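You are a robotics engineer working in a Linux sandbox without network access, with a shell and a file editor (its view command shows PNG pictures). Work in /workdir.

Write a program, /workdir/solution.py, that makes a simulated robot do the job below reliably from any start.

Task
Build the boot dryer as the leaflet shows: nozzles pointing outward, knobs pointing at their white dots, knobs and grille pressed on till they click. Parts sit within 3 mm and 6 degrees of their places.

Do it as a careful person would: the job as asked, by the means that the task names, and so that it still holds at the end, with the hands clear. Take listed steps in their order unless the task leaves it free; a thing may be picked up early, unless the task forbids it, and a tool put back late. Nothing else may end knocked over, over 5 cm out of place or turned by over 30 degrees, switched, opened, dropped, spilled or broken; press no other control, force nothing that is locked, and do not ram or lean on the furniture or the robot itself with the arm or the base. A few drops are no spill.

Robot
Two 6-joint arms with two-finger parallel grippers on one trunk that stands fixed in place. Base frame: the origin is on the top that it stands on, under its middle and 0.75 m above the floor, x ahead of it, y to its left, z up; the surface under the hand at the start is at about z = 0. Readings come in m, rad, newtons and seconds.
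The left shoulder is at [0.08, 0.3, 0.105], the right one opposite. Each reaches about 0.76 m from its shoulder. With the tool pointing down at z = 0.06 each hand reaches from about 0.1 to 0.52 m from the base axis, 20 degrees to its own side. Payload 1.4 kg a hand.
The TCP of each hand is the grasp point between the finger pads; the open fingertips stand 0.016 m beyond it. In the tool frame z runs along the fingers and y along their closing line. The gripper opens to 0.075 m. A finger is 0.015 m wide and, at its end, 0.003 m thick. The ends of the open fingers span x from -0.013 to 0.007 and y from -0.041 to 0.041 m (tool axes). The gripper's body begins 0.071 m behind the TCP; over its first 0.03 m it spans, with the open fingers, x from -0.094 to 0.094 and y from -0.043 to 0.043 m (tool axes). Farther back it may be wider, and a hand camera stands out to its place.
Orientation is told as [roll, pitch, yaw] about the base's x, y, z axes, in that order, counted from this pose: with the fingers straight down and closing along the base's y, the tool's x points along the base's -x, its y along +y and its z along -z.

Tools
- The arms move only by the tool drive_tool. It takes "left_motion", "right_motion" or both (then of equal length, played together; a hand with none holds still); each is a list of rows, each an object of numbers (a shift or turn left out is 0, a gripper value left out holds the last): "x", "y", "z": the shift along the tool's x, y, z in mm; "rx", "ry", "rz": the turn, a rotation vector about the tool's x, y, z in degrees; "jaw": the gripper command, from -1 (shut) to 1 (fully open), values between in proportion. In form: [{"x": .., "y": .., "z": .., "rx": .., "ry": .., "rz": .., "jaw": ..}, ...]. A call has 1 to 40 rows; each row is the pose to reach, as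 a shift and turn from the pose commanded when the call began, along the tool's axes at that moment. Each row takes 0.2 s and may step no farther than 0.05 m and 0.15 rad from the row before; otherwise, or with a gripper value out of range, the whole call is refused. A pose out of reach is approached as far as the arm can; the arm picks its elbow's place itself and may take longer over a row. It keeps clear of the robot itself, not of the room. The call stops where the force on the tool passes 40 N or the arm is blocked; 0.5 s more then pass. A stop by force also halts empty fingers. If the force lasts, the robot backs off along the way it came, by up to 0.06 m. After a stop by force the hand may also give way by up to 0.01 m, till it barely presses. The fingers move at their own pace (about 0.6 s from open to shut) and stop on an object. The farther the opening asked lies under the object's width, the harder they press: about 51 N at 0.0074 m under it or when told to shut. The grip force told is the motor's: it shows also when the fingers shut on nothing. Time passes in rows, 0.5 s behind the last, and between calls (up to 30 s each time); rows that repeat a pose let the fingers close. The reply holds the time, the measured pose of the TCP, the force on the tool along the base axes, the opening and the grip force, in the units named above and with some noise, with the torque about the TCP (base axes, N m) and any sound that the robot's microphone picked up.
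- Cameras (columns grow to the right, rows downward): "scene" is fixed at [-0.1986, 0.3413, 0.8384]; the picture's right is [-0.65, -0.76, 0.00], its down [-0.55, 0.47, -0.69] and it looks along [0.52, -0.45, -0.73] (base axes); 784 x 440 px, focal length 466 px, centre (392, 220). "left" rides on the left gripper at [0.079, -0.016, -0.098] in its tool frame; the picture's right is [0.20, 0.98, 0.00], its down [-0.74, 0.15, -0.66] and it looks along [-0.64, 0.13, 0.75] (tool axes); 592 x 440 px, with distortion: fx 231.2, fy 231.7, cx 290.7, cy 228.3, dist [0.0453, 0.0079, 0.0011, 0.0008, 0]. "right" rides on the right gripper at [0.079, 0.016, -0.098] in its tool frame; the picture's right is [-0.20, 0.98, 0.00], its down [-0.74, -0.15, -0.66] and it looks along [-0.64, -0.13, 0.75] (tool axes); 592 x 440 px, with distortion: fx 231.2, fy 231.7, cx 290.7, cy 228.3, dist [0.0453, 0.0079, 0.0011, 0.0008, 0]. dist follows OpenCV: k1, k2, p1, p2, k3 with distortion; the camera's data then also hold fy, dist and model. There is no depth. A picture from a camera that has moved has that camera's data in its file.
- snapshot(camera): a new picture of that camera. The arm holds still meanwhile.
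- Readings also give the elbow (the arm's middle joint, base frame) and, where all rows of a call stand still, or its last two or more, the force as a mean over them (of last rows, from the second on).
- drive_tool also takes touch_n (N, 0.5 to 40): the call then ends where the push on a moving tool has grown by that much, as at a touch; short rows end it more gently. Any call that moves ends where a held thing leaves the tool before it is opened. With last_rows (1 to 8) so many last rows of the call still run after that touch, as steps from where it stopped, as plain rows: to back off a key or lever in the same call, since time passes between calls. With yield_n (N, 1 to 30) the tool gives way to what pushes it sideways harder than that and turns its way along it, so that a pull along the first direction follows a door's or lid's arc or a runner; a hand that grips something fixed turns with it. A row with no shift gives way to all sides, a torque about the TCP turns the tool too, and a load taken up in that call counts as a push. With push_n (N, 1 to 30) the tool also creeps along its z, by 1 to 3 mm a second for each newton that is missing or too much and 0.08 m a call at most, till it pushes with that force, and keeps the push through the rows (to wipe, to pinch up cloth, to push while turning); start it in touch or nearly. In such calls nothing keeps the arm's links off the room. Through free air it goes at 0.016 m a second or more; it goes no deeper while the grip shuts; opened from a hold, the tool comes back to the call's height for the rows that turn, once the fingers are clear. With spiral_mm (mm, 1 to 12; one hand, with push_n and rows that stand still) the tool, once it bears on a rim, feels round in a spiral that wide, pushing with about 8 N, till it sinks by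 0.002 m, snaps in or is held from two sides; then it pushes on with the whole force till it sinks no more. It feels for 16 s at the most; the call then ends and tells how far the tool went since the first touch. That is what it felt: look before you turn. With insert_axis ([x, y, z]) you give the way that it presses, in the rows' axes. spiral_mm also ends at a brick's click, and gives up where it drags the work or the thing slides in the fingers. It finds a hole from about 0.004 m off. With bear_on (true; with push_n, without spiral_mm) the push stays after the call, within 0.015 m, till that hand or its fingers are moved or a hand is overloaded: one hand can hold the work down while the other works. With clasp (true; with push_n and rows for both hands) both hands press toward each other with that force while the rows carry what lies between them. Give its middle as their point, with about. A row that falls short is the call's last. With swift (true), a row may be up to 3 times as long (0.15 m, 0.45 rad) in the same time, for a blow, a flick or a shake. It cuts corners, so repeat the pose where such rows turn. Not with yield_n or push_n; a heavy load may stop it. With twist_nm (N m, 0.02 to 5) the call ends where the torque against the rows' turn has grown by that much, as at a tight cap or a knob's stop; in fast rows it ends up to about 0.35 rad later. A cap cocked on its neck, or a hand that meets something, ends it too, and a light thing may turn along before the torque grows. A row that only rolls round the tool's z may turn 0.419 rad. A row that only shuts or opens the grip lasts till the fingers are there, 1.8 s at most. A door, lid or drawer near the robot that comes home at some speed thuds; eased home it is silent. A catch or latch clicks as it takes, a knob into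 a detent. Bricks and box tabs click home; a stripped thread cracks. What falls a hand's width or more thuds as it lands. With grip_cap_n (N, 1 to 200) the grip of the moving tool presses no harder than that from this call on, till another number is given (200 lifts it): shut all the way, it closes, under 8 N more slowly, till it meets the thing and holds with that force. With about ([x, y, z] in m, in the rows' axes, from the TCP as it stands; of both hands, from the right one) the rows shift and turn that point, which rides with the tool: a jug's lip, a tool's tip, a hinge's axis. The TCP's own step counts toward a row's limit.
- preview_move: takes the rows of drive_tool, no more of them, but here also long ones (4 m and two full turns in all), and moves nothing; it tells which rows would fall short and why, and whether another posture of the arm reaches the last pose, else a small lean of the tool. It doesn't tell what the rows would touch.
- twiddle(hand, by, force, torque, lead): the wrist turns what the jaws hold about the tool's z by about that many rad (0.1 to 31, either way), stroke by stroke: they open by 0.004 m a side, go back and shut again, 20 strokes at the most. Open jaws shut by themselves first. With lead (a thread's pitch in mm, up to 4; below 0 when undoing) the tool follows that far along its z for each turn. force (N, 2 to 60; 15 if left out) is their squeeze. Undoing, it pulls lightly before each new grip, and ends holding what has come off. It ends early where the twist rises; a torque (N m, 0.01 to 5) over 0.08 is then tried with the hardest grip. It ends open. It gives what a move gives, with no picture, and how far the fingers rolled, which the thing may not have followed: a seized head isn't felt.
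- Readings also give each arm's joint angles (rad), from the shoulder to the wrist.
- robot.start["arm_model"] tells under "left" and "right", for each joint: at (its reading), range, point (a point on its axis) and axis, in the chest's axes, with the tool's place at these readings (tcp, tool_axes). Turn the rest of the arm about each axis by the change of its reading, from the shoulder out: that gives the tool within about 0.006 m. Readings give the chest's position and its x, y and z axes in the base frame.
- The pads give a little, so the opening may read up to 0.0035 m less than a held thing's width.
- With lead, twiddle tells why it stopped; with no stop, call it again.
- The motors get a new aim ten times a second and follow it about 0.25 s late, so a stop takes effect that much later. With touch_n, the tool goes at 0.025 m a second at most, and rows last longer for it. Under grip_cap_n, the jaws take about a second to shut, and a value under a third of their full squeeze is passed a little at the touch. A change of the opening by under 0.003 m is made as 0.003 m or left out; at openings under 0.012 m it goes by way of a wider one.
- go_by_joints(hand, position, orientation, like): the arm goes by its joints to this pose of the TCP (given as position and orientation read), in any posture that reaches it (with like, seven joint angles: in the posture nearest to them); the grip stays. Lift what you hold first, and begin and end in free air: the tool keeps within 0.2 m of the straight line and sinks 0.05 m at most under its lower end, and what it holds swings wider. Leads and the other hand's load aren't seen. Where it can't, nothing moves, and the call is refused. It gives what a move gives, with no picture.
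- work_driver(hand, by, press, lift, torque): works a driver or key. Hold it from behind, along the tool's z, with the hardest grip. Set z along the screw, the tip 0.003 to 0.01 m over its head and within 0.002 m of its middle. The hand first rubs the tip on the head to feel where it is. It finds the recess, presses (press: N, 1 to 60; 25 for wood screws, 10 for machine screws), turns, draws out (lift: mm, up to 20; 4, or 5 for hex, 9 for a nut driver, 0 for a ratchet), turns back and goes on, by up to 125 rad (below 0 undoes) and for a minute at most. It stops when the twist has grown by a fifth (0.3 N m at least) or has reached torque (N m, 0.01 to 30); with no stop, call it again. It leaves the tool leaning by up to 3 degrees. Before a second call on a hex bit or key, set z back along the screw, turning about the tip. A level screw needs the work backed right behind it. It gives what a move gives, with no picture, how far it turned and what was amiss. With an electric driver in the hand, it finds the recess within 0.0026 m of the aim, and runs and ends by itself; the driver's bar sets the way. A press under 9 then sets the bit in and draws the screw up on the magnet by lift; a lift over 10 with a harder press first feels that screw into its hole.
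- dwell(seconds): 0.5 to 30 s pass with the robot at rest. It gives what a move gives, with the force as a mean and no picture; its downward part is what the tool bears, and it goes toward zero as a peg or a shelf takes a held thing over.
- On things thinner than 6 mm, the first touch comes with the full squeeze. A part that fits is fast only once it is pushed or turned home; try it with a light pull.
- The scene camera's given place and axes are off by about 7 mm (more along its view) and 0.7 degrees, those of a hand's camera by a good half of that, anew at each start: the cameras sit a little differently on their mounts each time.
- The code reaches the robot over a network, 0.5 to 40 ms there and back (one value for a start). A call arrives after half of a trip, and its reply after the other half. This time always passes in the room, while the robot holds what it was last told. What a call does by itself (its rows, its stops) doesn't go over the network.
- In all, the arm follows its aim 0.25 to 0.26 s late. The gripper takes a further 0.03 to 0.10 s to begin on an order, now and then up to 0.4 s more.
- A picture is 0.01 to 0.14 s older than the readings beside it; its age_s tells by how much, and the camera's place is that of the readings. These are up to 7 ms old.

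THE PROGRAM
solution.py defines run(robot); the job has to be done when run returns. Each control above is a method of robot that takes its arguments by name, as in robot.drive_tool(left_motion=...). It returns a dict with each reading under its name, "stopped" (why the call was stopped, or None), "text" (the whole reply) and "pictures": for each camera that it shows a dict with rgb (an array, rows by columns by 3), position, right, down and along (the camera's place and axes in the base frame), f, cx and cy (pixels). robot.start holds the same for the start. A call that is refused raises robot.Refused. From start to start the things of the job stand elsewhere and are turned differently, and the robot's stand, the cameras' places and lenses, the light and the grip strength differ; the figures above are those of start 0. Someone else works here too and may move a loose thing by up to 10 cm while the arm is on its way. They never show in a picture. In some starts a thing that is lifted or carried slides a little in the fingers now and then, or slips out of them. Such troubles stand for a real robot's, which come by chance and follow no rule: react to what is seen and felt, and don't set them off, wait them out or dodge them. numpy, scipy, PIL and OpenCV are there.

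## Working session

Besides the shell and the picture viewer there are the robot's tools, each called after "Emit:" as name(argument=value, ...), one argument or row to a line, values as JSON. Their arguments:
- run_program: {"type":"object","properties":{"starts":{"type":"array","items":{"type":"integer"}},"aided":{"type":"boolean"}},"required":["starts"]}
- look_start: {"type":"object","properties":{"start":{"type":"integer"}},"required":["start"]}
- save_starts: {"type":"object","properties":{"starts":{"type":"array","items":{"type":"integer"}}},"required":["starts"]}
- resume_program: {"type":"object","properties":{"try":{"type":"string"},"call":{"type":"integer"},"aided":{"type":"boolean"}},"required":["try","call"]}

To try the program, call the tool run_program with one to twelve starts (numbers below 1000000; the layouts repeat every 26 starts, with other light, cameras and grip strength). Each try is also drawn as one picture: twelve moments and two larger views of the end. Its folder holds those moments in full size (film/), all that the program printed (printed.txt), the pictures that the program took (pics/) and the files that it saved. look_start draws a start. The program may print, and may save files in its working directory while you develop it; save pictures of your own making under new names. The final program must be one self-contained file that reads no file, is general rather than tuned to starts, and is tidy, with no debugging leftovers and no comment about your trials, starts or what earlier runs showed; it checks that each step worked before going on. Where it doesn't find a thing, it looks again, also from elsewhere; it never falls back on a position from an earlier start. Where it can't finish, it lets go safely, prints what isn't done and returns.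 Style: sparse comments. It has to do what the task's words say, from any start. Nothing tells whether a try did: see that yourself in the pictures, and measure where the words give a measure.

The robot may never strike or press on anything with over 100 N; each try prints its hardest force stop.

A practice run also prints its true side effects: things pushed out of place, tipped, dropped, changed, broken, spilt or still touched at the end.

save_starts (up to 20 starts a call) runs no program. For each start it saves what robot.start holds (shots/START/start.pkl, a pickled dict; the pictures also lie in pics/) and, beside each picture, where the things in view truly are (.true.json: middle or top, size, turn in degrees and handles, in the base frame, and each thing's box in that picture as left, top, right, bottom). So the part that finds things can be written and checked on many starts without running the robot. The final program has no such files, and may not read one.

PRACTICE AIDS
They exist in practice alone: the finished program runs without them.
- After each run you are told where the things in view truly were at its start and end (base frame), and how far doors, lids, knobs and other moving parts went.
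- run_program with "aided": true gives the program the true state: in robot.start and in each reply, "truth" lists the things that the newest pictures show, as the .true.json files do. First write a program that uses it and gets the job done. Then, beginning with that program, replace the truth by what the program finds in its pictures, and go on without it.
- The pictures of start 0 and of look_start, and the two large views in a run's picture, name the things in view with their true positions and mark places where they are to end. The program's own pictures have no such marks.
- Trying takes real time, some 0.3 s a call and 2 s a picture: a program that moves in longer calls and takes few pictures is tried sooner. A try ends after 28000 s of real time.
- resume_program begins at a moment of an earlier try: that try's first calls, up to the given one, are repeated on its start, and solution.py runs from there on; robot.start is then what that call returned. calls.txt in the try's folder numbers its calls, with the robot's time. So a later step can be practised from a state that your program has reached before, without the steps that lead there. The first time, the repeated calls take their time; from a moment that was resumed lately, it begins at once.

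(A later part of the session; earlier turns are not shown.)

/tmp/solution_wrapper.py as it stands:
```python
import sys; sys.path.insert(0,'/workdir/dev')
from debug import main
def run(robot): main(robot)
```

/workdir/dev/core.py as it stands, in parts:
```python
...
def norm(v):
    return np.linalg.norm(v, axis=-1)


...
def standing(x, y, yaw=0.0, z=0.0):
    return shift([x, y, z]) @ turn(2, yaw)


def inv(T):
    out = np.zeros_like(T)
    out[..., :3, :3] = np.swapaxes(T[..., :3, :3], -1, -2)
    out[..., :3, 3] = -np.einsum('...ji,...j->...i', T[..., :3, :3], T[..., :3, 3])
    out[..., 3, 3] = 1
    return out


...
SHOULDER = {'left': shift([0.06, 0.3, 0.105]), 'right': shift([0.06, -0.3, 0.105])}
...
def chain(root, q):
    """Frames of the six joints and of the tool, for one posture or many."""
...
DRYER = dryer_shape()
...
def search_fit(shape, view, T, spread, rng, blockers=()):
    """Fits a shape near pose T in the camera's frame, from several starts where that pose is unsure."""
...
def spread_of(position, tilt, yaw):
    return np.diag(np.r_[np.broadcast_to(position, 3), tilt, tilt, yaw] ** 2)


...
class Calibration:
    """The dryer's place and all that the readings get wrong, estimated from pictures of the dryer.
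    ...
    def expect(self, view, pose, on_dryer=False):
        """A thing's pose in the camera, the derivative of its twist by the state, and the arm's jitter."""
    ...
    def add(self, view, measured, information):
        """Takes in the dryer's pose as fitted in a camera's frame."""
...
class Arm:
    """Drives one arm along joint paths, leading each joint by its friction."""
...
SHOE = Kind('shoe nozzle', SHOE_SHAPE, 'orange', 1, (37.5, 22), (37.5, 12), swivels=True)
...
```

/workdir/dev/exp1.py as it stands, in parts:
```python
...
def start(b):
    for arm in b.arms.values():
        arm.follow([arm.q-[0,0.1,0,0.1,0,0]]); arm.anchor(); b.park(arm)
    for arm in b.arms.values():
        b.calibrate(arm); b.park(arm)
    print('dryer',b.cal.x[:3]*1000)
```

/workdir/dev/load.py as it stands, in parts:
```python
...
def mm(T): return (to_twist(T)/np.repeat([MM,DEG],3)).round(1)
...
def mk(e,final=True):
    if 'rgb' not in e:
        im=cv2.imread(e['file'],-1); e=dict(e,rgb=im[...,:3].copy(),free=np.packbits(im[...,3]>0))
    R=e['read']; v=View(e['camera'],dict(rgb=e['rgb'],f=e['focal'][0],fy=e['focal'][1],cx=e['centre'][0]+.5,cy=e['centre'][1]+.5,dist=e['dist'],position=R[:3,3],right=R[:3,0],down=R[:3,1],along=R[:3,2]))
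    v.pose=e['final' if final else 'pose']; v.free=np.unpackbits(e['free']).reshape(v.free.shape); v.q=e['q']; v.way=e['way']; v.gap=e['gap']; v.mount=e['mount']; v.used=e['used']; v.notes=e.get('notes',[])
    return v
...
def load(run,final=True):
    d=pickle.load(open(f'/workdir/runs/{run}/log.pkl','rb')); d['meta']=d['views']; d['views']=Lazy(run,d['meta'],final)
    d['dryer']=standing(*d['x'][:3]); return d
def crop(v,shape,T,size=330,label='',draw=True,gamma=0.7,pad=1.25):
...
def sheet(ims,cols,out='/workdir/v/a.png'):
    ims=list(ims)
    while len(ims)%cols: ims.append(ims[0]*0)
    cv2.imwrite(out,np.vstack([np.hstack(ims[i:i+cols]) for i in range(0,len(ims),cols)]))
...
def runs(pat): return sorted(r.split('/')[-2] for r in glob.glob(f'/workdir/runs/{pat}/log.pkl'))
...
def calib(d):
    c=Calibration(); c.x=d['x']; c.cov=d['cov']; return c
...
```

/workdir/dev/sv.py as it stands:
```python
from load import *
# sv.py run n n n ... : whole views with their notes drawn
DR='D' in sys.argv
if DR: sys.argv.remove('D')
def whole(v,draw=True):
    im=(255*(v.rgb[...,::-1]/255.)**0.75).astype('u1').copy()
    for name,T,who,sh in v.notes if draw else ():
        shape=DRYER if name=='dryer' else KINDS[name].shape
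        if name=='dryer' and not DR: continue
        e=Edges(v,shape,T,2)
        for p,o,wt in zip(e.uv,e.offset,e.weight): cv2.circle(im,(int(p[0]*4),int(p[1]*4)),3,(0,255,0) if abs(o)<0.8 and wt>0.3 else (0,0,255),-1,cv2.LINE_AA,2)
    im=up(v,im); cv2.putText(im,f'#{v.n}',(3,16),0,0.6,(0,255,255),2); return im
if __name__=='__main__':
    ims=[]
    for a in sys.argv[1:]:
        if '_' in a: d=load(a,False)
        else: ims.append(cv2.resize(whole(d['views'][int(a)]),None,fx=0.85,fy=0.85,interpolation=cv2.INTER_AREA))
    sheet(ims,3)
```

View /workdir/v/a.png

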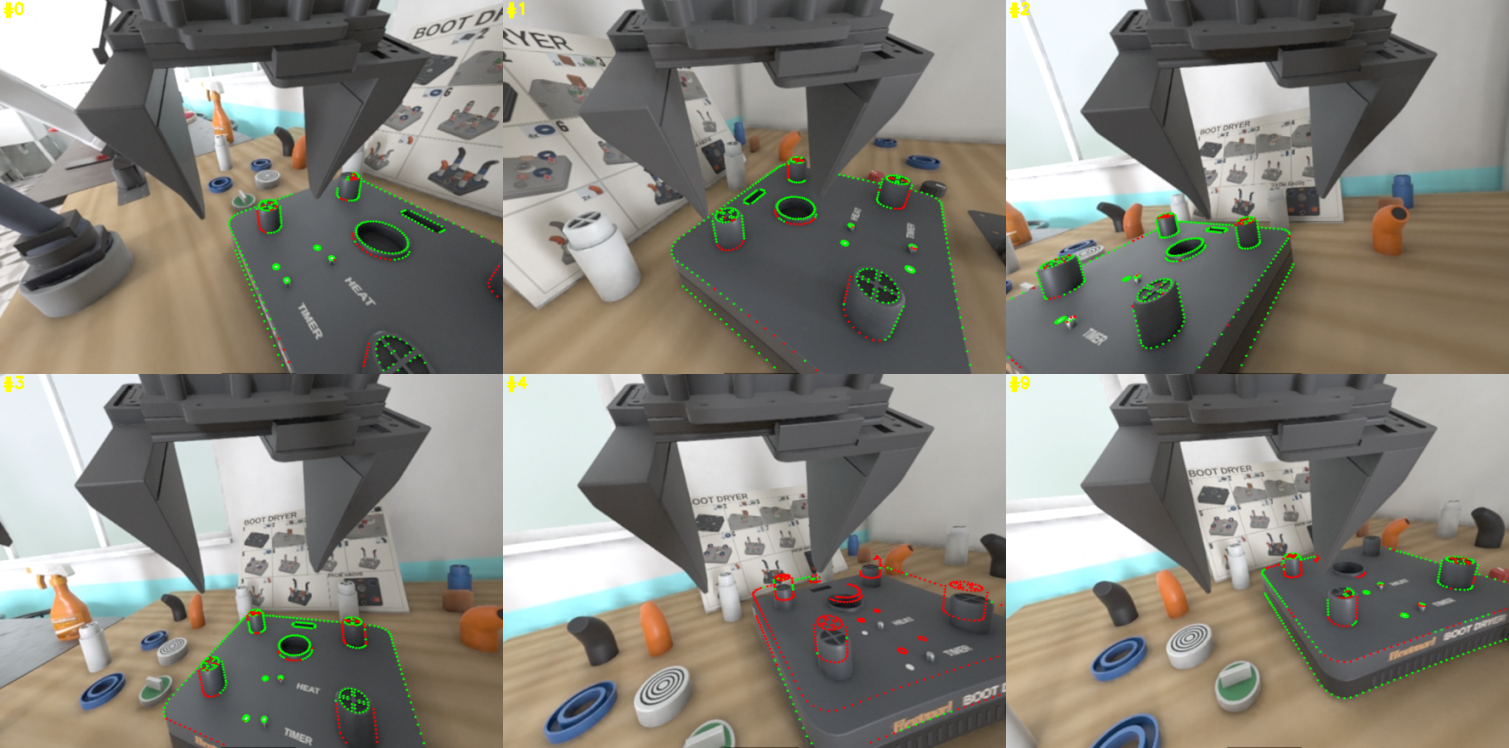

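```bash
cd /workdir/dev; cat > t43.py <<'E'
from load import *
d=load(sys.argv[1],False); rng=np.random.default_rng(0); fits={}
for i in range(16):
    v=d['views'][i]; T=v.notes[0][1]
    f=max((search_fit(DRYER,v,T,spread_of(s,a,a),rng) for s,a in ((0.002,0.005),(0.008,0.02),(0.015,0.04))),key=lambda f:f.score); fits[i]=(v,f)
    m=[m for m in d['moves'] if m['t']<=d['meta'][i]['t']+1e-6 and m['hand']==v.camera][-1]
    print(i,v.camera,round(f.share,2),mm(inv(T)@f.pose),'q',np.array2string(v.q,precision=2),'way',v.way,'short',mm(inv(chain(SHOULDER[m['hand']],m['q'])[-1])@m['aim']),'F',m['F'])
for skip in (None,0,1,2,3):
    c=Calibration()
    for i,(v,f) in fits.items():
        if i!=skip and f.share>0.4: c.add(v,f.pose,f.information)
    print('skip',skip,(c.x[39:51]*1000).round())
    for i,(v,f) in fits.items():
        if skip is None or i==skip: print('   ',i,mm(inv(c.expect(v,c.dryer,True)[0])@f.pose))
E
python3 t43.py 020_start65
```

```text
0 right 0.64 [ 0.  0.  0.  0.  0. -0.] q [ 0.56 -0.59  2.01  1.39 -0.24 -0.59] way [ 1.  1.  1.  1. -1. -1.] short [ 3.4  3.9  2.9 -1.5  0.8 -0.4] F [-0.3, 1.2, 1.3]
1 right 0.59 [ 0. -0. -0. -0. -0.  0.] q [0.75 0.16 1.52 1.46 0.4  1.69] way [ 1.  1. -1.  1.  1.  1.] short [ 0.4  3.4  0.3  0.1 -0.8  0.3] F [-0.7, -2.2, -1.7]
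2 right 0.68 [ 0.  0. -0.  0.  0. -0.] q [-0.99 -0.47  2.09  1.39 -0.66 -1.41] way [-1. -1.  1. -1. -1. -1.] short [-0.1  0.3  1.7  0.5 -1.1 -0.6] F [1.4, 0.0, 2.3]
3 right 0.59 [ 0.7  0.2 -0.5  0.1 -0.  -0. ] q [ 0.75 -0.89  1.88  1.45  0.23  0.3 ] way [ 1. -1. -1.  1.  1.  1.] short [-2.2 -0.1 -4.1 -0.3 -0.9 -0.2] F [-0.6, 1.2, -1.8]
4 right 0.51 [-11.3   4.9 -12.    0.6   1.8   0.8] q [1.3  0.   1.6  1.43 0.67 1.55] way [ 1.  1. -1. -1.  1.  1.] short [-2.4  5.7 -1.9 -0.5 -0.8  0.2] F [-0.4, -1.7, -0.4]
5 right 0.51 [-14.9  -4.5  -9.   -0.3   1.7  -0.1] q [1.35 0.11 1.56 1.49 0.71 1.75] way [ 1.  1. -1.  1.  1.  1.] short [-2.   3.  -1.2 -0.2 -0.9  0.7] F [0.0, -1.6, -2.3]
6 right 0.69 [ 0.  14.2  0.3  0.6 -0.2 -0.4] q [ 0.28  0.11  1.49  1.46  0.02 -0.69] way [-1.  1. -1. -1. -1. -1.] short [-1.3 -1.6  0.7 -0.7  0.  -0.5] F [-2.4, -0.5, -1.3]
7 right 0.54 [-10.2   7.5  -8.6   1.2   1.2   0.5] q [1.16 0.1  1.54 1.45 0.65 1.62] way [ 1. -1.  1. -1.  1.  1.] short [-2.6 -0.6 -2.4 -1.  -1.   1.1] F [1.7, 3.5, 1.1]
8 right 0.47 [-13.8  -6.8 -10.8  -0.8   1.9   0.2] q [1.46 0.12 1.51 1.48 0.72 1.71] way [ 1.  1. -1.  1.  1.  1.] short [-0.9  1.5  2.5  0.2 -1.2 -0.3] F [0.4, -1.3, -1.3]
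9 right 0.48 [ 0.4 -0.4 -0.3  0.  -0.2  0.1] q [1.31 0.11 1.53 1.41 0.55 1.6 ] way [-1. -1.  1. -1. -1. -1.] short [ 2.1  5.9 -0.2 -0.7  0.9  0.1] F [-1.3, -2.1, -1.5]
10 right 0.64 [ 3.4 12.5  6.9  1.3 -0.6 -0.4] q [-0.03  0.01  1.59  1.44 -0.03 -0.83] way [-1. -1.  1.  1. -1. -1.] short [ 2.5  2.3 -1.9 -0.7 -0.4 -0.3] F [2.2, -0.2, 1.2]
11 right 0.61 [-3.1 23.2  8.9  2.9  0.3 -0.4] q [-0.03  0.03  1.62  1.45  0.03 -1.3 ] way [-1.  1.  1.  1.  1. -1.] short [ 4.5  1.8  5.3 -1.6  1.1 -0.7] F [-0.4, -0.4, 1.8]
12 right 0.67 [ 0.1 14.   0.5  0.3 -0.2 -0.1] q [ 0.07  0.03  1.56  1.46 -0.03 -0.84] way [ 1.  1. -1.  1. -1.  1.] short [-2.7  1.5 -5.1  0.3 -0.9  0.5] F [0.3, -0.7, -1.1]
13 right 0.63 [-2.1 16.2  6.3  2.   0.1 -0. ] q [-0.04  0.03  1.59  1.45 -0.03 -1.23] way [-1.   1.   1.  -0.8  0.4 -1. ] short [ 2.8 -1.8  4.9 -0.6  0.7 -0.7] F [0.1, 0.0, 1.1]
14 right 0.63 [ 3.5 11.1  6.4  1.  -0.8 -0.4] q [-0.04 -0.01  1.63  1.4  -0.08 -1.05] way [-0. -1.  1. -1. -1.  1.] short [-0.9  1.9 -1.1  0.3 -1.   0.8] F [2.1, -0.2, 1.3]
15 right 0.61 [11.  20.2  9.7  2.8 -1.7 -0.2] q [-0.18 -0.19  1.82  1.38 -0.03 -0.77] way [-1. -1.  1. -1.  1.  1.] short [ 2.9 -1.2 -0.1  0.9  0.   1.1] F [2.2, 0.2, 1.7]
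skip None [ 11.  -5. -15.  -8. -12.  -0.  -3.   8. -51.  89. -45. -33.]
    0 [-0.2  2.3 -0.6  0.4  0.1  0.2]
    1 [ 0.   1.5 -0.1  0.3  0.1  0.2]
    2 [ 1.4 -0.3  1.3  0.2 -0.5  0.1]
    3 [  9.9 -10.6   1.   -0.7  -0.5  -1.9]
    4 [-0.9  1.8 -2.1  0.2  0.2  0.3]
    5 [-1.   0.2 -1.   0.   0.2  0.2]
    6 [-1.7 -1.3  0.6 -0.3  0.  -0.1]
    7 [-1.   0.9 -1.6  0.1  0.1  0.3]
    8 [-0.9  0.5 -1.9  0.1  0.2  0.1]
    9 [ 2.9  0.7 -0.7  0.2 -0.3 -0.1]
    10 [ 0.2 -0.8  0.2 -0.1 -0.1 -0.1]
    11 [-1.8  1.3  0.7  0.2  0.1 -0.1]
    12 [-0.1  0.3  1.  -0.1 -0.3  0.1]
    13 [-1.6  0.6  0.4  0.1  0.   0. ]
    14 [-0.5 -0.5  0.3 -0.1 -0.   0.1]
    15 [ 0.2  3.1  0.6  0.5  0.1 -0. ]
skip 0 [ 10.  -5. -18. -10.  -8.  -0.  -4.  14. -67. 101. -47. -38.]
    0 [-0.5  4.5 -0.9  0.5  0.2  0.3]
skip 1 [ 11.  -5. -16.  -6. -14.  -0.  -3.   8. -52.  90. -46. -33.]
    1 [-0.1  2.5 -0.1  0.5  0.3  0.2]
skip 2 [  9.  -6. -16. -10. -13.  -0.  -4.   3. -36.  70. -55. -36.]
    2 [ 5.6  0.1  4.8  0.6 -1.8  0.2]
skip 3 [ 16.  -4.  -6.  -2. -13.  -0.  -2.   0.  -2.  66. -36. -31.]
    3 [  7.4 -23.1  -2.9  -2.1   0.   -2.5]
```

```bash
cd /workdir; grep -n snapshot runs/020_start65/calls.txt | head -5; sed -n 12,24p runs/020_start65/calls.txt; cat > solution.py <<'E'
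import sys; sys.path.insert(0,'/workdir/dev')
from core import *
np.set_printoptions(precision=3,suppress=True)
def run(robot):
    a=Arm(robot,'right',Calibration())
    print(a.q, robot.start['right_joint angles'], robot.start['text'][-300:])
    for k in range(2):
        r=robot.snapshot(camera='right'); p=r['pictures']['right']; print(p.get('age_s'),p['position'],r['right_joint angles'])
        cv2.imwrite(f'p{k}.png',p['rgb'][...,::-1]); robot.dwell(seconds=1)
E
```

```text
8:8 12.4 s snapshot
10:10 17.5 s snapshot
12:12 22.2 s snapshot
14:14 25.4 s snapshot
16:16 28.7 s snapshot
12 22.2 s snapshot
13 25.4 s drive_tool
14 25.4 s snapshot
15 28.7 s drive_tool
16 28.7 s snapshot
17 30.0 s drive_tool
18 30.0 s snapshot
19 31.6 s drive_tool
20 34.7 s drive_tool
21 34.7 s snapshot
22 38.6 s drive_tool
23 38.6 s snapshot
24 40.1 s drive_tool
```

Emit:
resume_program(
  try="020_start65",
  call=13,
)

```text
start 65: the program crashed; ended at 25 s after 1 calls; force stops 0; side effects: none; picture: runs/023_start65/film.png
truly, at the start (base frame, m): boot dryer base middle [0.29, -0.218, 0.042], turned -99.0 degrees; dryer air filter middle [0.256, 0.007, 0.014], turned 82.0 degrees; cedar scent block middle [0.543, -0.532, 0.023], turned 89.0 degrees; drip cup middle [0.381, 0.135, 0.007], turned -91.0 degrees; long air tube middle [0.48, -0.075, 0.048], turned 11.0 degrees; shoe nozzle middle [0.467, 0.063, 0.04], turned 16.0 degrees; drip cup middle [0.122, -0.577, 0.007], turned -15.0 degrees; long air tube middle [0.478, -0.322, 0.048], turned -56.0 degrees; shoe nozzle middle [0.422, -0.503, 0.04], turned -166.0 degrees; drip cup middle [0.247, 0.113, 0.007], turned -59.0 degrees; long air tube middle [0.304, 0.205, 0.048], turned 164.0 degrees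; short extension tube middle [0.154, 0.232, 0.036], turned -35.0 degrees; boot nozzle middle [0.478, 0.148, 0.048], turned 179.0 degrees; drip cup middle [0.191, -0.711, 0.007], turned -92.0 degrees; long air tube middle [0.387, -0.662, 0.048], turned 90.0 degrees; short extension tube middle [0.625, -0.576, 0.036], turned -122.0 degrees
truly, at the end (base frame, m): boot dryer base middle [0.29, -0.218, 0.042], turned -99.0 degrees; dryer air filter middle [0.256, 0.007, 0.014], turned 82.0 degrees; cedar scent block middle [0.543, -0.532, 0.023], turned 89.0 degrees; drip cup middle [0.381, 0.135, 0.007], turned -91.0 degrees; long air tube middle [0.48, -0.075, 0.048], turned 11.0 degrees; shoe nozzle middle [0.467, 0.063, 0.04], turned 16.0 degrees; drip cup middle [0.122, -0.577, 0.007], turned -15.0 degrees; long air tube middle [0.478, -0.322, 0.048], turned -56.0 degrees; shoe nozzle middle [0.422, -0.503, 0.04], turned -166.0 degrees; drip cup middle [0.247, 0.113, 0.007], turned -59.0 degrees; long air tube middle [0.304, 0.205, 0.048], turned 164.0 degrees; short extension tube middle [0.154, 0.232, 0.036], turned -35.0 degrees; boot nozzle middle [0.478, 0.148, 0.048], turned 179.0 degrees; drip cup middle [0.191, -0.711, 0.007], turned -92.0 degrees; long air tube middle [0.387, -0.662, 0.048], turned 90.0 degrees; short extension tube middle [0.625, -0.576, 0.036], turned -122.0 degrees
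[ 0.754 -0.889  1.878  1.444  0.234  0.299] [0.756, -0.888, 0.0, 1.878, 1.445, 1.806, 0.3] right_finger_force: 0.1
right_joint angles: [0.756, -0.888, 0.0, 1.878, 1.445, 1.806, 0.3]
right_elbow: [-0.0749, -0.4271, 0.271]
right joints allow a turn about the tool's z of: [0.698, -0.349]
chest position: [0.0001, -0.0001, 0.1049]
chest axes: [[1.0, 0.0, 0.0], [0.0, 1.0, 0.0], [0.0, 0.0, 1.0]]
Traceback (most recent call last):
  File "solution.py", line 8, in run
    r=robot.snapshot(camera='right'); p=r['pictures']['right']; print(p.get('age_s'),p['position'],r['right_joint angles'])
                                                                                                   ~^^^^^^^^^^^^^^^^^^^^^^
KeyError: 'right_joint angles'
```

```bash
cd /workdir; cat > solution.py <<'E'
import sys; sys.path.insert(0,'/workdir/dev')
from core import *
np.set_printoptions(precision=3,suppress=True)
def run(robot):
    for k in range(3):
        r=robot.snapshot(camera='right'); p=r['pictures']['right']; print(p.get('age_s'),p['position'],p['along'])
        cv2.imwrite(f'p{k}.png',p['rgb']); r=robot.dwell(seconds=1); print(r['right_joint angles'],r['right_wrist_force'],r['right_ft_torque'])
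E
```

```text
(no output)
```

Emit:
resume_program(
  try="020_start65",
  call=13,
)

```text
start 65: the program ran to its end; ended at 30 s after 6 calls; force stops 0; side effects: none; picture: runs/024_start65/film.png
truly, at the start (base frame, m): boot dryer base middle [0.29, -0.218, 0.042], turned -99.0 degrees; dryer air filter middle [0.256, 0.007, 0.014], turned 82.0 degrees; cedar scent block middle [0.543, -0.532, 0.023], turned 89.0 degrees; drip cup middle [0.381, 0.135, 0.007], turned -91.0 degrees; long air tube middle [0.48, -0.075, 0.048], turned 11.0 degrees; shoe nozzle middle [0.467, 0.063, 0.04], turned 16.0 degrees; drip cup middle [0.122, -0.577, 0.007], turned -15.0 degrees; long air tube middle [0.478, -0.322, 0.048], turned -56.0 degrees; shoe nozzle middle [0.422, -0.503, 0.04], turned -166.0 degrees; drip cup middle [0.247, 0.113, 0.007], turned -59.0 degrees; long air tube middle [0.304, 0.205, 0.048], turned 164.0 degrees; short extension tube middle [0.154, 0.232, 0.036], turned -35.0 degrees; boot nozzle middle [0.478, 0.148, 0.048], turned 179.0 degrees; drip cup middle [0.191, -0.711, 0.007], turned -92.0 degrees; long air tube middle [0.387, -0.662, 0.048], turned 90.0 degrees; short extension tube middle [0.625, -0.576, 0.036], turned -122.0 degrees
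truly, at the end (base frame, m): boot dryer base middle [0.29, -0.218, 0.042], turned -99.0 degrees; dryer air filter middle [0.256, 0.007, 0.014], turned 82.0 degrees; cedar scent block middle [0.543, -0.532, 0.023], turned 89.0 degrees; drip cup middle [0.381, 0.135, 0.007], turned -91.0 degrees; long air tube middle [0.48, -0.075, 0.048], turned 11.0 degrees; shoe nozzle middle [0.467, 0.063, 0.04], turned 16.0 degrees; drip cup middle [0.122, -0.577, 0.007], turned -15.0 degrees; long air tube middle [0.478, -0.322, 0.048], turned -56.0 degrees; shoe nozzle middle [0.422, -0.503, 0.04], turned -166.0 degrees; drip cup middle [0.247, 0.113, 0.007], turned -59.0 degrees; long air tube middle [0.304, 0.205, 0.048], turned 164.0 degrees; short extension tube middle [0.154, 0.232, 0.036], turned -35.0 degrees; boot nozzle middle [0.478, 0.148, 0.048], turned 179.0 degrees; drip cup middle [0.191, -0.711, 0.007], turned -92.0 degrees; long air tube middle [0.387, -0.662, 0.048], turned 90.0 degrees; short extension tube middle [0.625, -0.576, 0.036], turned -122.0 degrees
0.026 [ 0.036 -0.276  0.267] [ 0.962  0.24  -0.13 ]
[0.754, -0.888, 0.0, 1.878, 1.445, 1.805, 0.293] [0.0, 2.1, -1.5] [-0.01, 0.0, -0.02]
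0.037 [ 0.036 -0.277  0.267] [ 0.961  0.244 -0.13 ]
[0.754, -0.888, 0.0, 1.878, 1.445, 1.805, 0.293] [0.2, 0.8, -0.9] [0.05, 0.02, -0.02]
0.037 [ 0.036 -0.277  0.267] [ 0.961  0.244 -0.129]
[0.752, -0.89, 0.0, 1.876, 1.445, 1.805, 0.293] [-0.4, 0.9, -0.8] [-0.01, 0.0, -0.04]
```

```bash
cd /workdir; cp /tmp/solution_wrapper.py solution.py; cd dev; python3 - <<'E'
from load import *
d=load('020_start65',False); v=d['views'][3]; T=v.notes[0][1]; rng=np.random.default_rng(0)
for k in range(3):
    rgb=cv2.imread(f'../runs/024_start65/p{k}.png'); w=mk(dict(d['meta'][3],rgb=rgb,free=np.packbits(v.free>0)),False)
    f=search_fit(DRYER,w,T,spread_of(0.01,0.03,0.03),rng); print(f.share,mm(inv(T)@f.pose))
E
```

```text
0.6154270051255416 [ 0.7  0.2 -0.5  0.1 -0.   0. ]
0.6170842399014855 [-9.7 15.9 -1.2  1.2  0.7  2. ]
0.6034615920558172 [-9.8 15.9 -1.5  1.2  0.8  2. ]
```

```bash
cd /workdir/dev; cat > t44.py <<'E'
from load import *
rows=[]
for r in runs('020*')+runs('019*'):
    if r=='020_start65': continue
    d=load(r); c=calib(d)
    for i,e in enumerate(d['meta']):
        for name,T,who,sh in e['notes']:
            if name=='dryer' and e['camera']!='scene':
                v=SimpleNamespace(**e); x=mm(c.expect(v,c.dryer,True)[0]@inv(T))
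                m=[m for m in d['moves'] if m['t']<=e['t']+1e-6 and m['hand']==e['camera']][-1]
                rows.append((norm(x[3:]),sh,r,i,x,e['q'],m['n'],m['who']))
print(len(rows),np.percentile([r[0] for r in rows if r[1]>0.38],[50,90,99]).round(2).tolist(),'failed',sum(r[1]<0.38 for r in rows))
for r in sorted(rows,key=lambda r:-r[0])[:14]+[r for r in rows if r[1]<0.38][:25]: print(f'{r[0]:.2f} {r[1]:.2f}',r[2][4:],r[3],r[4],np.array2string(r[5],precision=2),r[6:])
E
python3 t44.py
```

```text
566 [0.1, 0.22, 0.53] failed 39
29.57 0.25 start54 0 [-113.1   27.1   25.6    4.4   24.8  -15.5] [ 0.56 -0.58  2.01  1.38 -0.24 -0.58] (14, 'follow')
23.30 0.20 start5 1 [199.1 -46.8 130.8  -3.4 -21.3   8.8] [ 0.47 -0.77  2.03  1.33 -0.35 -0.52] (4, 'follow')
19.81 0.27 start54 1 [ -23.8 -121.1  -50.1  -10.3   13.8   -9.8] [ 1.1  -0.52  2.1   1.18  0.08  0.2 ] (4, 'follow')
19.73 0.22 start5 2 [109.2   2.4  87.3  -1.9 -16.6  10.5] [ 0.1  -0.06  1.77  1.46 -0.53 -1.61] (9, 'follow')
6.80 0.22 start5 0 [ 15.6 -11.5  41.    2.    6.5  -0.2] [ 0.54 -0.58  2.01  1.39 -0.25 -0.6 ] (14, 'follow')
3.79 0.20 start5 3 [67.7 -0.8 16.6  3.7  0.1 -0.8] [ 0.69 -0.18  1.81  1.29 -0.19 -0.7 ] (5, 'follow')
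0.94 0.64 start3 3 [-1.6 -0.8 -1.7 -0.4  0.6  0.6] [ 1.51 -0.95  2.23  1.25  0.42  0.59] (13, 'follow')
0.73 0.62 start69 7 [ 0.7 -0.8 -1.2 -0.4 -0.6 -0.1] [-1.1  -0.84  2.1   1.48 -0.6  -0.96] (4, 'follow')
0.71 0.62 start69 5 [ 1.1 -0.8 -0.8 -0.5 -0.5  0. ] [-0.67 -0.86  2.09  1.43 -0.51 -0.74] (4, 'follow')
0.59 0.74 start64 4 [-1.6 -0.8 -0.5 -0.3  0.5  0.1] [ 1.29 -0.91  2.01  1.43  0.36  0.43] (15, 'follow')
0.58 0.70 start62 3 [-1.6  0.  -0.6 -0.3  0.3  0.4] [ 1.37 -0.77  1.93  1.44  0.38  0.56] (4, 'follow')
0.54 0.62 start67 6 [-0.2  0.4 -1.3 -0.2  0.4  0.3] [ 1.15 -0.89  2.19  1.28  0.22  0.5 ] (12, 'follow')
0.51 0.61 start18 0 [ 2.4 -2.1  0.8 -0.3 -0.4 -0.1] [ 0.57 -0.59  2.01  1.39 -0.24 -0.57] (14, 'follow')
0.46 0.67 start5 6 [-1.  -0.3 -0.4 -0.1  0.2  0.4] [ 0.82 -0.65  2.    1.2  -0.01  0.04] (12, 'follow')
0.00 0.00 start52 162 [-0.  0.  0.  0.  0.  0.] [0.47 0.13 1.45 1.34 1.23 1.36] (4, 'follow')
0.00 0.00 start52 163 [0. 0. 0. 0. 0. 0.] [0.43 0.07 1.59 1.15 1.23 1.25] (4, 'follow')
29.57 0.25 start54 0 [-113.1   27.1   25.6    4.4   24.8  -15.5] [ 0.56 -0.58  2.01  1.38 -0.24 -0.58] (14, 'follow')
19.81 0.27 start54 1 [ -23.8 -121.1  -50.1  -10.3   13.8   -9.8] [ 1.1  -0.52  2.1   1.18  0.08  0.2 ] (4, 'follow')
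0.00 0.00 start60 130 [-0. -0.  0.  0.  0.  0.] [ 0.46 -0.49  1.88  0.91  0.73  0.59] (5, 'follow')
0.00 0.00 start60 131 [-0. -0.  0.  0.  0.  0.] [ 0.41 -0.5   1.97  0.79  0.71  0.54] (4, 'follow')
0.00 0.00 start60 134 [-0. -0.  0.  0.  0.  0.] [ 0.65 -0.53  2.01  1.02  1.01  0.9 ] (4, 'follow')
0.00 0.00 start60 139 [-0. -0.  0.  0.  0.  0.] [ 0.28 -0.27  1.77  0.76 -0.73 -0.54] (2, 'follow')
0.00 0.00 start60 140 [-0.  0.  0.  0.  0.  0.] [ 0.34 -0.13  1.55  1.02 -0.59 -0.6 ] (5, 'follow')
0.00 0.00 start60 141 [-0. -0.  0.  0.  0.  0.] [ 0.34 -0.12  1.52  1.05 -0.58 -0.62] (2, 'follow')
0.00 0.00 start60 142 [-0. -0.  0.  0.  0.  0.] [ 0.33 -0.14  1.55  1.01 -0.59 -0.61] (2, 'follow')
0.00 0.00 start60 143 [-0. -0.  0.  0.  0.  0.] [ 0.34 -0.14  1.56  1.01 -0.59 -0.6 ] (2, 'follow')
0.00 0.00 start61 125 [ 0.  0.  0.  0. -0.  0.] [-0.32 -0.57  1.96  0.78 -0.54 -0.38] (4, 'follow')
0.00 0.00 start61 126 [0. 0. 0. 0. 0. 0.] [-0.28 -0.58  2.04  0.69 -0.53 -0.36] (4, 'follow')
0.00 0.35 start61 130 [ 0.  -0.  -0.1  0.   0.   0. ] [ 0.53 -0.49  1.89  1.17  0.83  0.9 ] (4, 'follow')
0.00 0.35 start61 141 [-0.  0.  0. -0. -0. -0.] [ 0.32  0.01  1.42  1.18 -0.57 -0.82] (3, 'follow')
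0.00 0.26 start61 142 [-0.   0.   0.1 -0.   0.  -0. ] [ 0.25 -0.11  1.22  1.48 -0.59 -0.8 ] (4, 'follow')
0.00 0.00 start62 138 [ 0. -0. -0.  0.  0.  0.] [-1.    0.36  1.16  0.53  0.09  0.13] (3, 'follow')
0.00 0.00 start62 139 [ 0. -0. -0.  0.  0.  0.] [-0.89  0.29  1.08  0.84  0.08  0.12] (4, 'follow')
0.14 0.34 start62 144 [ 0.2 -0.1 -0.1  0.1  0.   0.1] [ 0.71  0.18  1.25  1.16 -0.44 -0.57] (2, 'follow')
0.14 0.33 start62 146 [ 0.3 -0.1 -0.1  0.1  0.   0.1] [ 0.72  0.18  1.25  1.16 -0.42 -0.55] (3, 'follow')
0.00 0.28 start64 130 [ 0.1  0.   0.   0.  -0.   0. ] [ 0.34 -0.06  1.47  1.4   0.7   1.04] (2, 'follow')
0.00 0.00 start64 133 [-0.  0.  0.  0.  0.  0.] [-1.2   0.4   1.48 -0.19 -0.35 -0.09] (23, 'follow')
0.00 0.00 start64 134 [-0.  0.  0.  0.  0.  0.] [-1.18  0.47  1.44 -0.23 -0.35 -0.08] (4, 'follow')
0.00 0.00 start64 136 [ 0.1 -0.   0.1 -0.  -0.   0. ] [ 0.52 -0.63  2.06  0.75  0.75  0.38] (5, 'follow')
```

```bash
cd /workdir; grep -E "CARRY|!!|text" runs/020_start67/debug.txt | cut -c1-140 | awk '/CARRY/{c=$0; p=0; next} {if(!p){print c; p=1} print "    " $0}' | head -90
```

```text
120s CARRY cedar block right place from [ -22. -280.] to [97.  0.] yaw -90 tilt 24 w 40 score 57 keep 17 wall 117
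    !! 140:F the arm was held up@approach
140s CARRY cedar block right place from [ -22. -280.] to [97.  0.] yaw 90 tilt 6 w 40 score 57 keep 17 wall 125
    !! 150:F the arm was held up@approach
150s CARRY cedar block right relay from [ -22. -280.] to [ 279. -271.] yaw 109 tilt -12 w 14 score 58 keep 17 wall 140
    !! 171:held cedar block #32 True [-1.3 -0.5 -1.  -0.4  8.8 -0.1]
    !! 179:held cedar block #33 True [-0.6  0.3  3.5 -0.  -6.6  0.9]
274s CARRY grille left place from [146. 226.] to [30.  0.] yaw 180 tilt -12 w 60 score 80 keep 17 wall 254
    !! 317:jam gril
          text ['heard: snap']
348s CARRY heat knob right place from [ 214. -191.] to [-38.   0.] yaw 90 tilt 18 w 29 score 81 keep 17 wall 338
          text ['heard: snap']
395s CARRY timer knob right place from [ -29. -107.] to [-92.   0.] yaw 90 tilt -6 w 34 score 82 keep 17 wall 377
          text ['heard: snap']
807s CARRY extension right place from [ 183. -263.] to [ 68. -85.] yaw -90 tilt 18 w 38 score 73 keep 17 wall 761
    !! 818:F ould come too near the robot@approach
818s CARRY extension right place from [ 184. -263.] to [ 68. -85.] yaw 80 tilt 18 w 38 score 74 keep 17 wall 769
    !! 827:F ould come too near the robot@approach
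827s CARRY extension right place from [ 186. -262.] to [ 68. -85.] yaw -90 tilt 30 w 38 score 73 keep 17 wall 777
    !! 836:F ould come too near the robot@approach
1078s CARRY shoe nozzle left place from [263. 320.] to [-68.  85.] yaw 90 tilt 18 w 38 score 85 keep 17 wall 1049
    !! 1088:unseen shoe nozzle in approach #157
    !! 1088:lose shoe nozzle in approach
    !! 1090:replan shoe nozzle
1096s CARRY shoe nozzle left place from [252. 257.] to [-68.  85.] yaw 90 tilt 18 w 38 score 85 keep 17 wall 1068
    !! 1103:unseen shoe nozzle in approach #161
    !! 1103:lose shoe nozzle in approach
    !! 1105:replan shoe nozzle
1112s CARRY shoe nozzle left place from [262. 287.] to [-68.  85.] yaw 90 tilt 18 w 38 score 85 keep 17 wall 1086
    !! 1120:replan shoe nozzle
1120s CARRY shoe nozzle left place from [265. 301.] to [-68.  85.] yaw 90 tilt 18 w 38 score 85 keep 17 wall 1096
    !! 1128:unseen shoe nozzle in approach #167
    !! 1128:lose shoe nozzle in approach
    !! 1129:replan shoe nozzle
1135s CARRY shoe nozzle left place from [266. 305.] to [-68.  85.] yaw 90 tilt 18 w 38 score 85 keep 17 wall 1111
    !! 1141:replan shoe nozzle
1141s CARRY shoe nozzle left place from [264. 299.] to [-68.  85.] yaw 90 tilt 18 w 38 score 85 keep 17 wall 1119
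    !! 1151:unseen shoe nozzle in approach #173
    !! 1151:lose shoe nozzle in approach
    !! 1152:replan shoe nozzle
1162s CARRY shoe nozzle left place from [251. 259.] to [-68.  85.] yaw 90 tilt 18 w 38 score 85 keep 17 wall 1137
    !! 1168:unseen shoe nozzle in approach #177
    !! 1168:lose shoe nozzle in approach
    !! 1170:replan shoe nozzle
1177s CARRY shoe nozzle left place from [263. 288.] to [-68.  85.] yaw 90 tilt 18 w 38 score 85 keep 17 wall 1150
    !! 1183:unseen shoe nozzle in approach #181
    !! 1183:lose shoe nozzle in approach
    !! 1185:replan shoe nozzle
1192s CARRY shoe nozzle left place from [257. 257.] to [-68.  85.] yaw 90 tilt 18 w 38 score 85 keep 17 wall 1166
    !! 1201:unseen shoe nozzle in approach #185
    !! 1201:lose shoe nozzle in approach
    !! 1203:replan shoe nozzle
1211s CARRY shoe nozzle left place from [256. 263.] to [-68.  85.] yaw 90 tilt 18 w 38 score 85 keep 17 wall 1184
    !! 1218:unseen shoe nozzle in approach #189
    !! 1218:lose shoe nozzle in approach
    !! 1220:replan shoe nozzle
1226s CARRY shoe nozzle left place from [260. 307.] to [-68.  85.] yaw 90 tilt 18 w 38 score 85 keep 17 wall 1202
    !! 1230:unseen shoe nozzle in approach #193
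    !! 1230:lose shoe nozzle in approach
    !! 1232:replan shoe nozzle
1241s CARRY shoe nozzle left place from [258. 262.] to [-68.  85.] yaw 90 tilt 18 w 38 score 85 keep 17 wall 1219
    !! 1249:replan shoe nozzle
1249s CARRY shoe nozzle left place from [262. 276.] to [-68.  85.] yaw 90 tilt 18 w 38 score 85 keep 17 wall 1227
    !! 1257:unseen shoe nozzle in approach #199
    !! 1257:lose shoe nozzle in approach
    !! 1259:replan shoe nozzle
1264s CARRY shoe nozzle left place from [256. 262.] to [-68.  85.] yaw 90 tilt 18 w 38 score 85 keep 17 wall 1240
    !! 1269:unseen shoe nozzle in approach #203
    !! 1269:lose shoe nozzle in approach
    !! 1271:replan shoe nozzle
1278s CARRY shoe nozzle left place from [253. 259.] to [-68.  85.] yaw 90 tilt 18 w 38 score 85 keep 17 wall 1254
    !! 1286:unseen shoe nozzle in approach #207
    !! 1286:lose shoe nozzle in approach
    !! 1288:replan shoe nozzle
1293s CARRY shoe nozzle left place from [265. 297.] to [-68.  85.] yaw 90 tilt 18 w 38 score 85 keep 17 wall 1269
    !! 1301:unseen shoe nozzle in approach #211
    !! 1301:lose shoe nozzle in approach
    !! 1303:replan shoe nozzle
1310s CARRY shoe nozzle left place from [260. 271.] to [-68.  85.] yaw 90 tilt 18 w 38 score 85 keep 17 wall 1286
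    !! 1315:unseen shoe nozzle in approach #215
    !! 1315:lose shoe nozzle in approach
    !! 1317:replan shoe nozzle
1418s CARRY shoe nozzle left place from [264. 297.] to [-68.  85.] yaw 90 tilt 18 w 38 score 85 keep 17 wall 1361
    !! 1428:unseen shoe nozzle in approach #231
    !! 1428:lose shoe nozzle in approach
    !! 1430:replan shoe nozzle
1438s CARRY shoe nozzle left place from [263. 305.] to [-68.  85.] yaw 90 tilt 18 w 38 score 85 keep 17 wall 1377
    !! 1444:unseen shoe nozzle in approach #235
    !! 1444:lose shoe nozzle in approach
    !! 1446:replan shoe nozzle
```

```bash
cd /workdir; grep -nE "CARRY|thud|review shoe" runs/020_start67/debug.txt | cut -c1-130 | head -34; cd dev; python3 - <<'E'
from load import *
d=load('020_start67')
print([i for i,e in enumerate(d['meta']) if e['camera']=='scene'][:30])
ims=[]
for i in [i for i,e in enumerate(d['meta']) if e['camera']=='scene'][:28]:
    v=d['views'][i]; ims.append(crop(v,SHOE.shape,standing(0.263,0.31),150,f"{i} {d['meta'][i]['t']:.0f}",False,pad=2.5))
sheet(ims,10)
E
```

```text
19:120s CARRY cedar block right place from [ -22. -280.] to [97.  0.] yaw -90 tilt 24 w 40 score 57 keep 17 wall 117
21:140s CARRY cedar block right place from [ -22. -280.] to [97.  0.] yaw 90 tilt 6 w 40 score 57 keep 17 wall 125
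23:150s CARRY cedar block right relay from [ -22. -280.] to [ 279. -271.] yaw 109 tilt -12 w 14 score 58 keep 17 wall 140
36:187s CARRY cedar block right place from [ 275. -271.] to [97.  0.] yaw 90 tilt 12 w 40 score 85 keep 17 wall 176
40:    measure 36 review shoe nozzle [ 1.7  1.7  1.5  0.  -0.1  0.6] 0.62 77
57:230s CARRY filter left place from [435. 295.] to [30.  0.] yaw 90 tilt 18 w 6 score 75 keep 17 wall 216
74:274s CARRY grille left place from [146. 226.] to [30.  0.] yaw 180 tilt -12 w 60 score 80 keep 17 wall 254
101:348s CARRY heat knob right place from [ 214. -191.] to [-38.   0.] yaw 90 tilt 18 w 29 score 81 keep 17 wall 338
120:395s CARRY timer knob right place from [ -29. -107.] to [-92.   0.] yaw 90 tilt -6 w 34 score 82 keep 17 wall 377
138:442s CARRY drip cup left place from [-51. 195.] to [-68.  85.] yaw 70 tilt 0 w 60 score 81 keep 17 wall 423
155:496s CARRY drip cup right place from [ 376. -311.] to [ 68. -85.] yaw 10 tilt 0 w 60 score 81 keep 17 wall 477
173:547s CARRY drip cup right place from [ 250. -437.] to [-68. -85.] yaw 80 tilt 0 w 60 score 79 keep 17 wall 520
176:    measure 79 review shoe nozzle [ 1.8 -3.1  0.3  0.  -0.2 -0.1] 0.67 97
192:589s CARRY drip cup left place from [131. 403.] to [68. 85.] yaw 0 tilt 6 w 60 score 78 keep 17 wall 558
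210:629s CARRY air tube right place from [ 358. -196.] to [-68.  85.] yaw 0 tilt 12 w 38 score 85 keep 17 wall 595
227:676s CARRY air tube left place from [345. 199.] to [68. 85.] yaw 0 tilt 12 w 38 score 85 keep 17 wall 643
244:716s CARRY air tube right place from [ 475. -329.] to [ 68. -85.] yaw 0 tilt 18 w 38 score 85 keep 17 wall 682
261:760s CARRY air tube left place from [511. 259.] to [-68. -85.] yaw 0 tilt 48 w 38 score 80 keep 17 wall 720
278:807s CARRY extension right place from [ 183. -263.] to [ 68. -85.] yaw -90 tilt 18 w 38 score 73 keep 17 wall 761
281:818s CARRY extension right place from [ 184. -263.] to [ 68. -85.] yaw 80 tilt 18 w 38 score 74 keep 17 wall 769
283:    measure 117 review shoe nozzle [-1.8 -1.1 -3.3 -0.  -0.1  0.5] 0.79 96
285:827s CARRY extension right place from [ 186. -262.] to [ 68. -85.] yaw -90 tilt 30 w 38 score 73 keep 17 wall 777
288:836s CARRY extension right place from [ 183. -263.] to [ 68. -85.] yaw 60 tilt 12 w 38 score 71 keep 17 wall 784
290:    measure 121 review shoe nozzle [ 0.8 -2.2 -1.2  0.  -0.1 -0. ] 0.7 94
307:875s CARRY extension left relay from [145. 315.] to [189. 209.] yaw 25 tilt -18 w 38 score 30 keep 17 wall 829
318:906s CARRY extension left place from [190. 212.] to [68. 85.] yaw -50 tilt 18 w 38 score 85 keep 17 wall 853
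336:940s CARRY boot nozzle left relay from [393. 433.] to [404. 421.] yaw 137 tilt 0 w 36 score 61 keep 17 wall 903
347:981s CARRY boot nozzle left place from [404. 420.] to [68. 85.] yaw 90 tilt 42 w 36 score 81 keep 17 wall 935
365:1030s CARRY boot nozzle right place from [ 142. -468.] to [ 68. -85.] yaw -90 tilt 42 w 36 score 78 keep 17 wall 992
367:    measure 151 review shoe nozzle [ 3.6  2.9  4.1  0.  -0.   1.1] 0.79 82
384:1078s CARRY shoe nozzle left place from [263. 320.] to [-68.  85.] yaw 90 tilt 18 w 38 score 85 keep 17 wall 1049
390:1096s CARRY shoe nozzle left place from [252. 257.] to [-68.  85.] yaw 90 tilt 18 w 38 score 85 keep 17 wall 1068
396:1112s CARRY shoe nozzle left place from [262. 287.] to [-68.  85.] yaw 90 tilt 18 w 38 score 85 keep 17 wall 1086
399:1120s CARRY shoe nozzle left place from [265. 301.] to [-68.  85.] yaw 90 tilt 18 w 38 score 85 keep 17 wall 1096
[16, 27, 28, 29, 35, 41, 47, 54, 60, 66, 72, 78, 84, 90, 96, 102, 108, 114, 116, 118, 120, 126, 132, 138, 144, 150, 156, 158, 162, 166]
```

View /workdir/v/a.png

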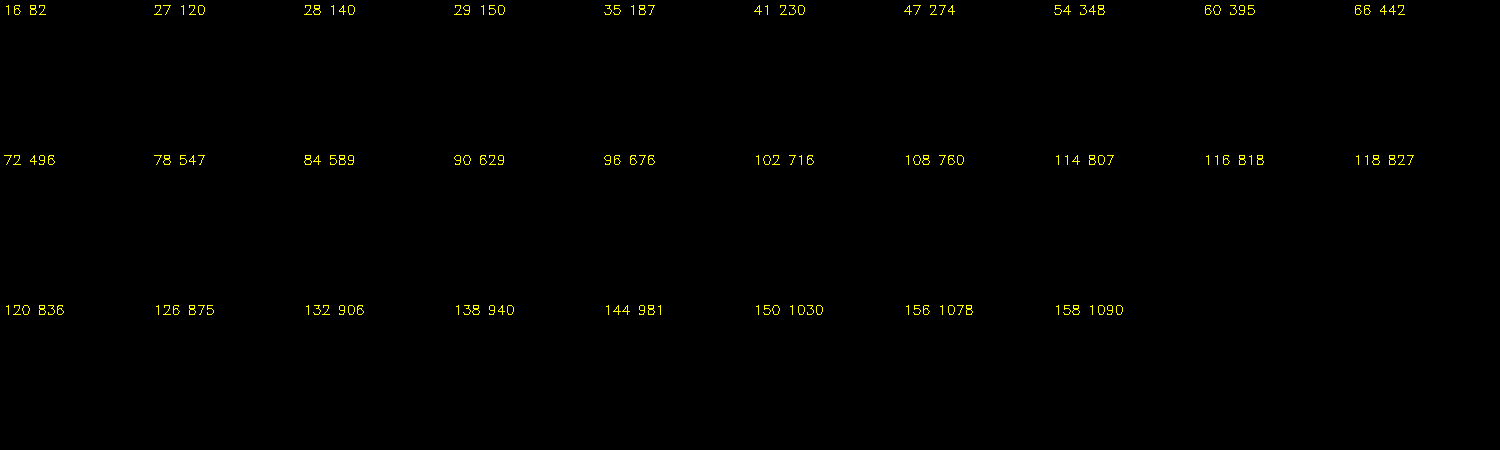

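```bash
cd /workdir/dev; sed -n 307,346p ../runs/020_start67/debug.txt | cut -c1-150; python3 sv.py 020_start67 127 128 129 130 133 139 142 145 157
```

```text
875s CARRY extension left relay from [145. 315.] to [189. 209.] yaw 25 tilt -18 w 38 score 30 keep 17 wall 829
    measure 127 approach extension [ 0.8 -0.7 -0.2  0.2 -0.   0. ] 0.75 130
    measure 128 approach extension [ 0.2 -0.3 -0.5  0.1 -0.   0. ] 0.62 117
      settle True [ 0.  -0.2 -1.6] [-0.   0.3 -0.3]
      settle True [-0.3  0.3  0.8] [ 0.5 -0.  -0.1]
    grasp gap -1.5 force 50.0
    held 129 True [ 0.3  0.3  0.2  0.1 -0.2  0. ] 0.55 66
    held 130 True [ 0.1 -0.2  0.1 -0.1 -0.2 -0. ] 0.55 67
      settle True [-0.6 -0.3 -2.3] [ 0.1 -0.3 -0.2]
      press 4 [ 0.6  1.9 -3.3] z 36.3 F [0.5, 0.6, 4.4] False
    measure 131 put_down extension [ 2.3  1.6  0.5  0.  -0.   0. ] 0.64 120
906s CARRY extension left place from [190. 212.] to [68. 85.] yaw -50 tilt 18 w 38 score 85 keep 17 wall 853
    measure 133 approach extension [ 0.7 -1.4  0.5 -0.   0.   0. ] 0.67 120
    measure 134 approach extension [-0.9  0.4 -0.7  0.   0.1 -0. ] 0.67 119
      settle True [ 1.5  0.2 -0. ] [-0.   0.   0.3]
      settle True [0.3 0.2 0.7] [-0.2  0.   0.4]
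    grasp gap -1.7 force 49.3
    held 135 True [-0.1  0.5  0.3  0.4  0.2 -0. ] 0.66 77
    held 136 True [-0.3 -0.1  0.3 -0.1 -0.2 -0. ] 0.67 77
    sight 136 left False [ 1.3  0.9 -0.2  0.1 -0.2  0. ] 0.68 53
    measure 136 goal air tube [ 0.4  0.6  1.   0.2 -0.1  0. ] 0.81 62
      settle False [-0.1  0.6 -0.2] [ 0.   0.1 -0. ]
      settle True [0.5 0.1 0.2] [ 0.   0.2 -0.1]
    enter True miss [ -0.4   0.3 -10.2]
      press 5 [-0.3  0.2 -0.6] z 138.0 F [0.6, 0.0, 6.7] False
    home True miss [ 0.3 -0.   1.6]
    sight 137 left False [ 0.7  0.9 -0.6  0.2 -0.1 -0.1] 0.67 51
    measure 137 inspect extension [ 0.8  0.4 -0.9 -0.   0.1  0. ] 0.71 102
    inspect extension [-0.3 -0.8 -0.9  0.2  0.1  0. ] sound True
940s CARRY boot nozzle left relay from [393. 433.] to [404. 421.] yaw 137 tilt 0 w 36 score 61 keep 17 wall 903
    measure 139 approach boot nozzle [-0.5  1.2  0.8  0.1  0.1  0.7] 0.63 79
    measure 140 approach boot nozzle [-0.4 -0.3  0.9  0.  -0.   0.2] 0.61 81
      settle True [0.3 0.  2.2] [-0.1  0.2  0.1]
      settle True [-0.4 -0.   0.5] [-0.  -0.2  0.1]
    grasp gap -0.3 force 49.9
    held 141 True [ 0.   0.4 -0.6  0.4 -0.1 -0.1] 0.55 48
    held 142 True [ 0.1  0.1 -0.   0.2  0.  -0.1] 0.6 48
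      settle True [-0.8  0.2 -2.1] [0.3 0.  0. ]
      press 4 [-2.  -0.5 -2.3] z 49.1 F [0.2, 0.0, 5.1] False
    measure 143 put_down boot nozzle [-0.3  0.8  1.6 -0.1 -0.   1.3] 0.66 80
```

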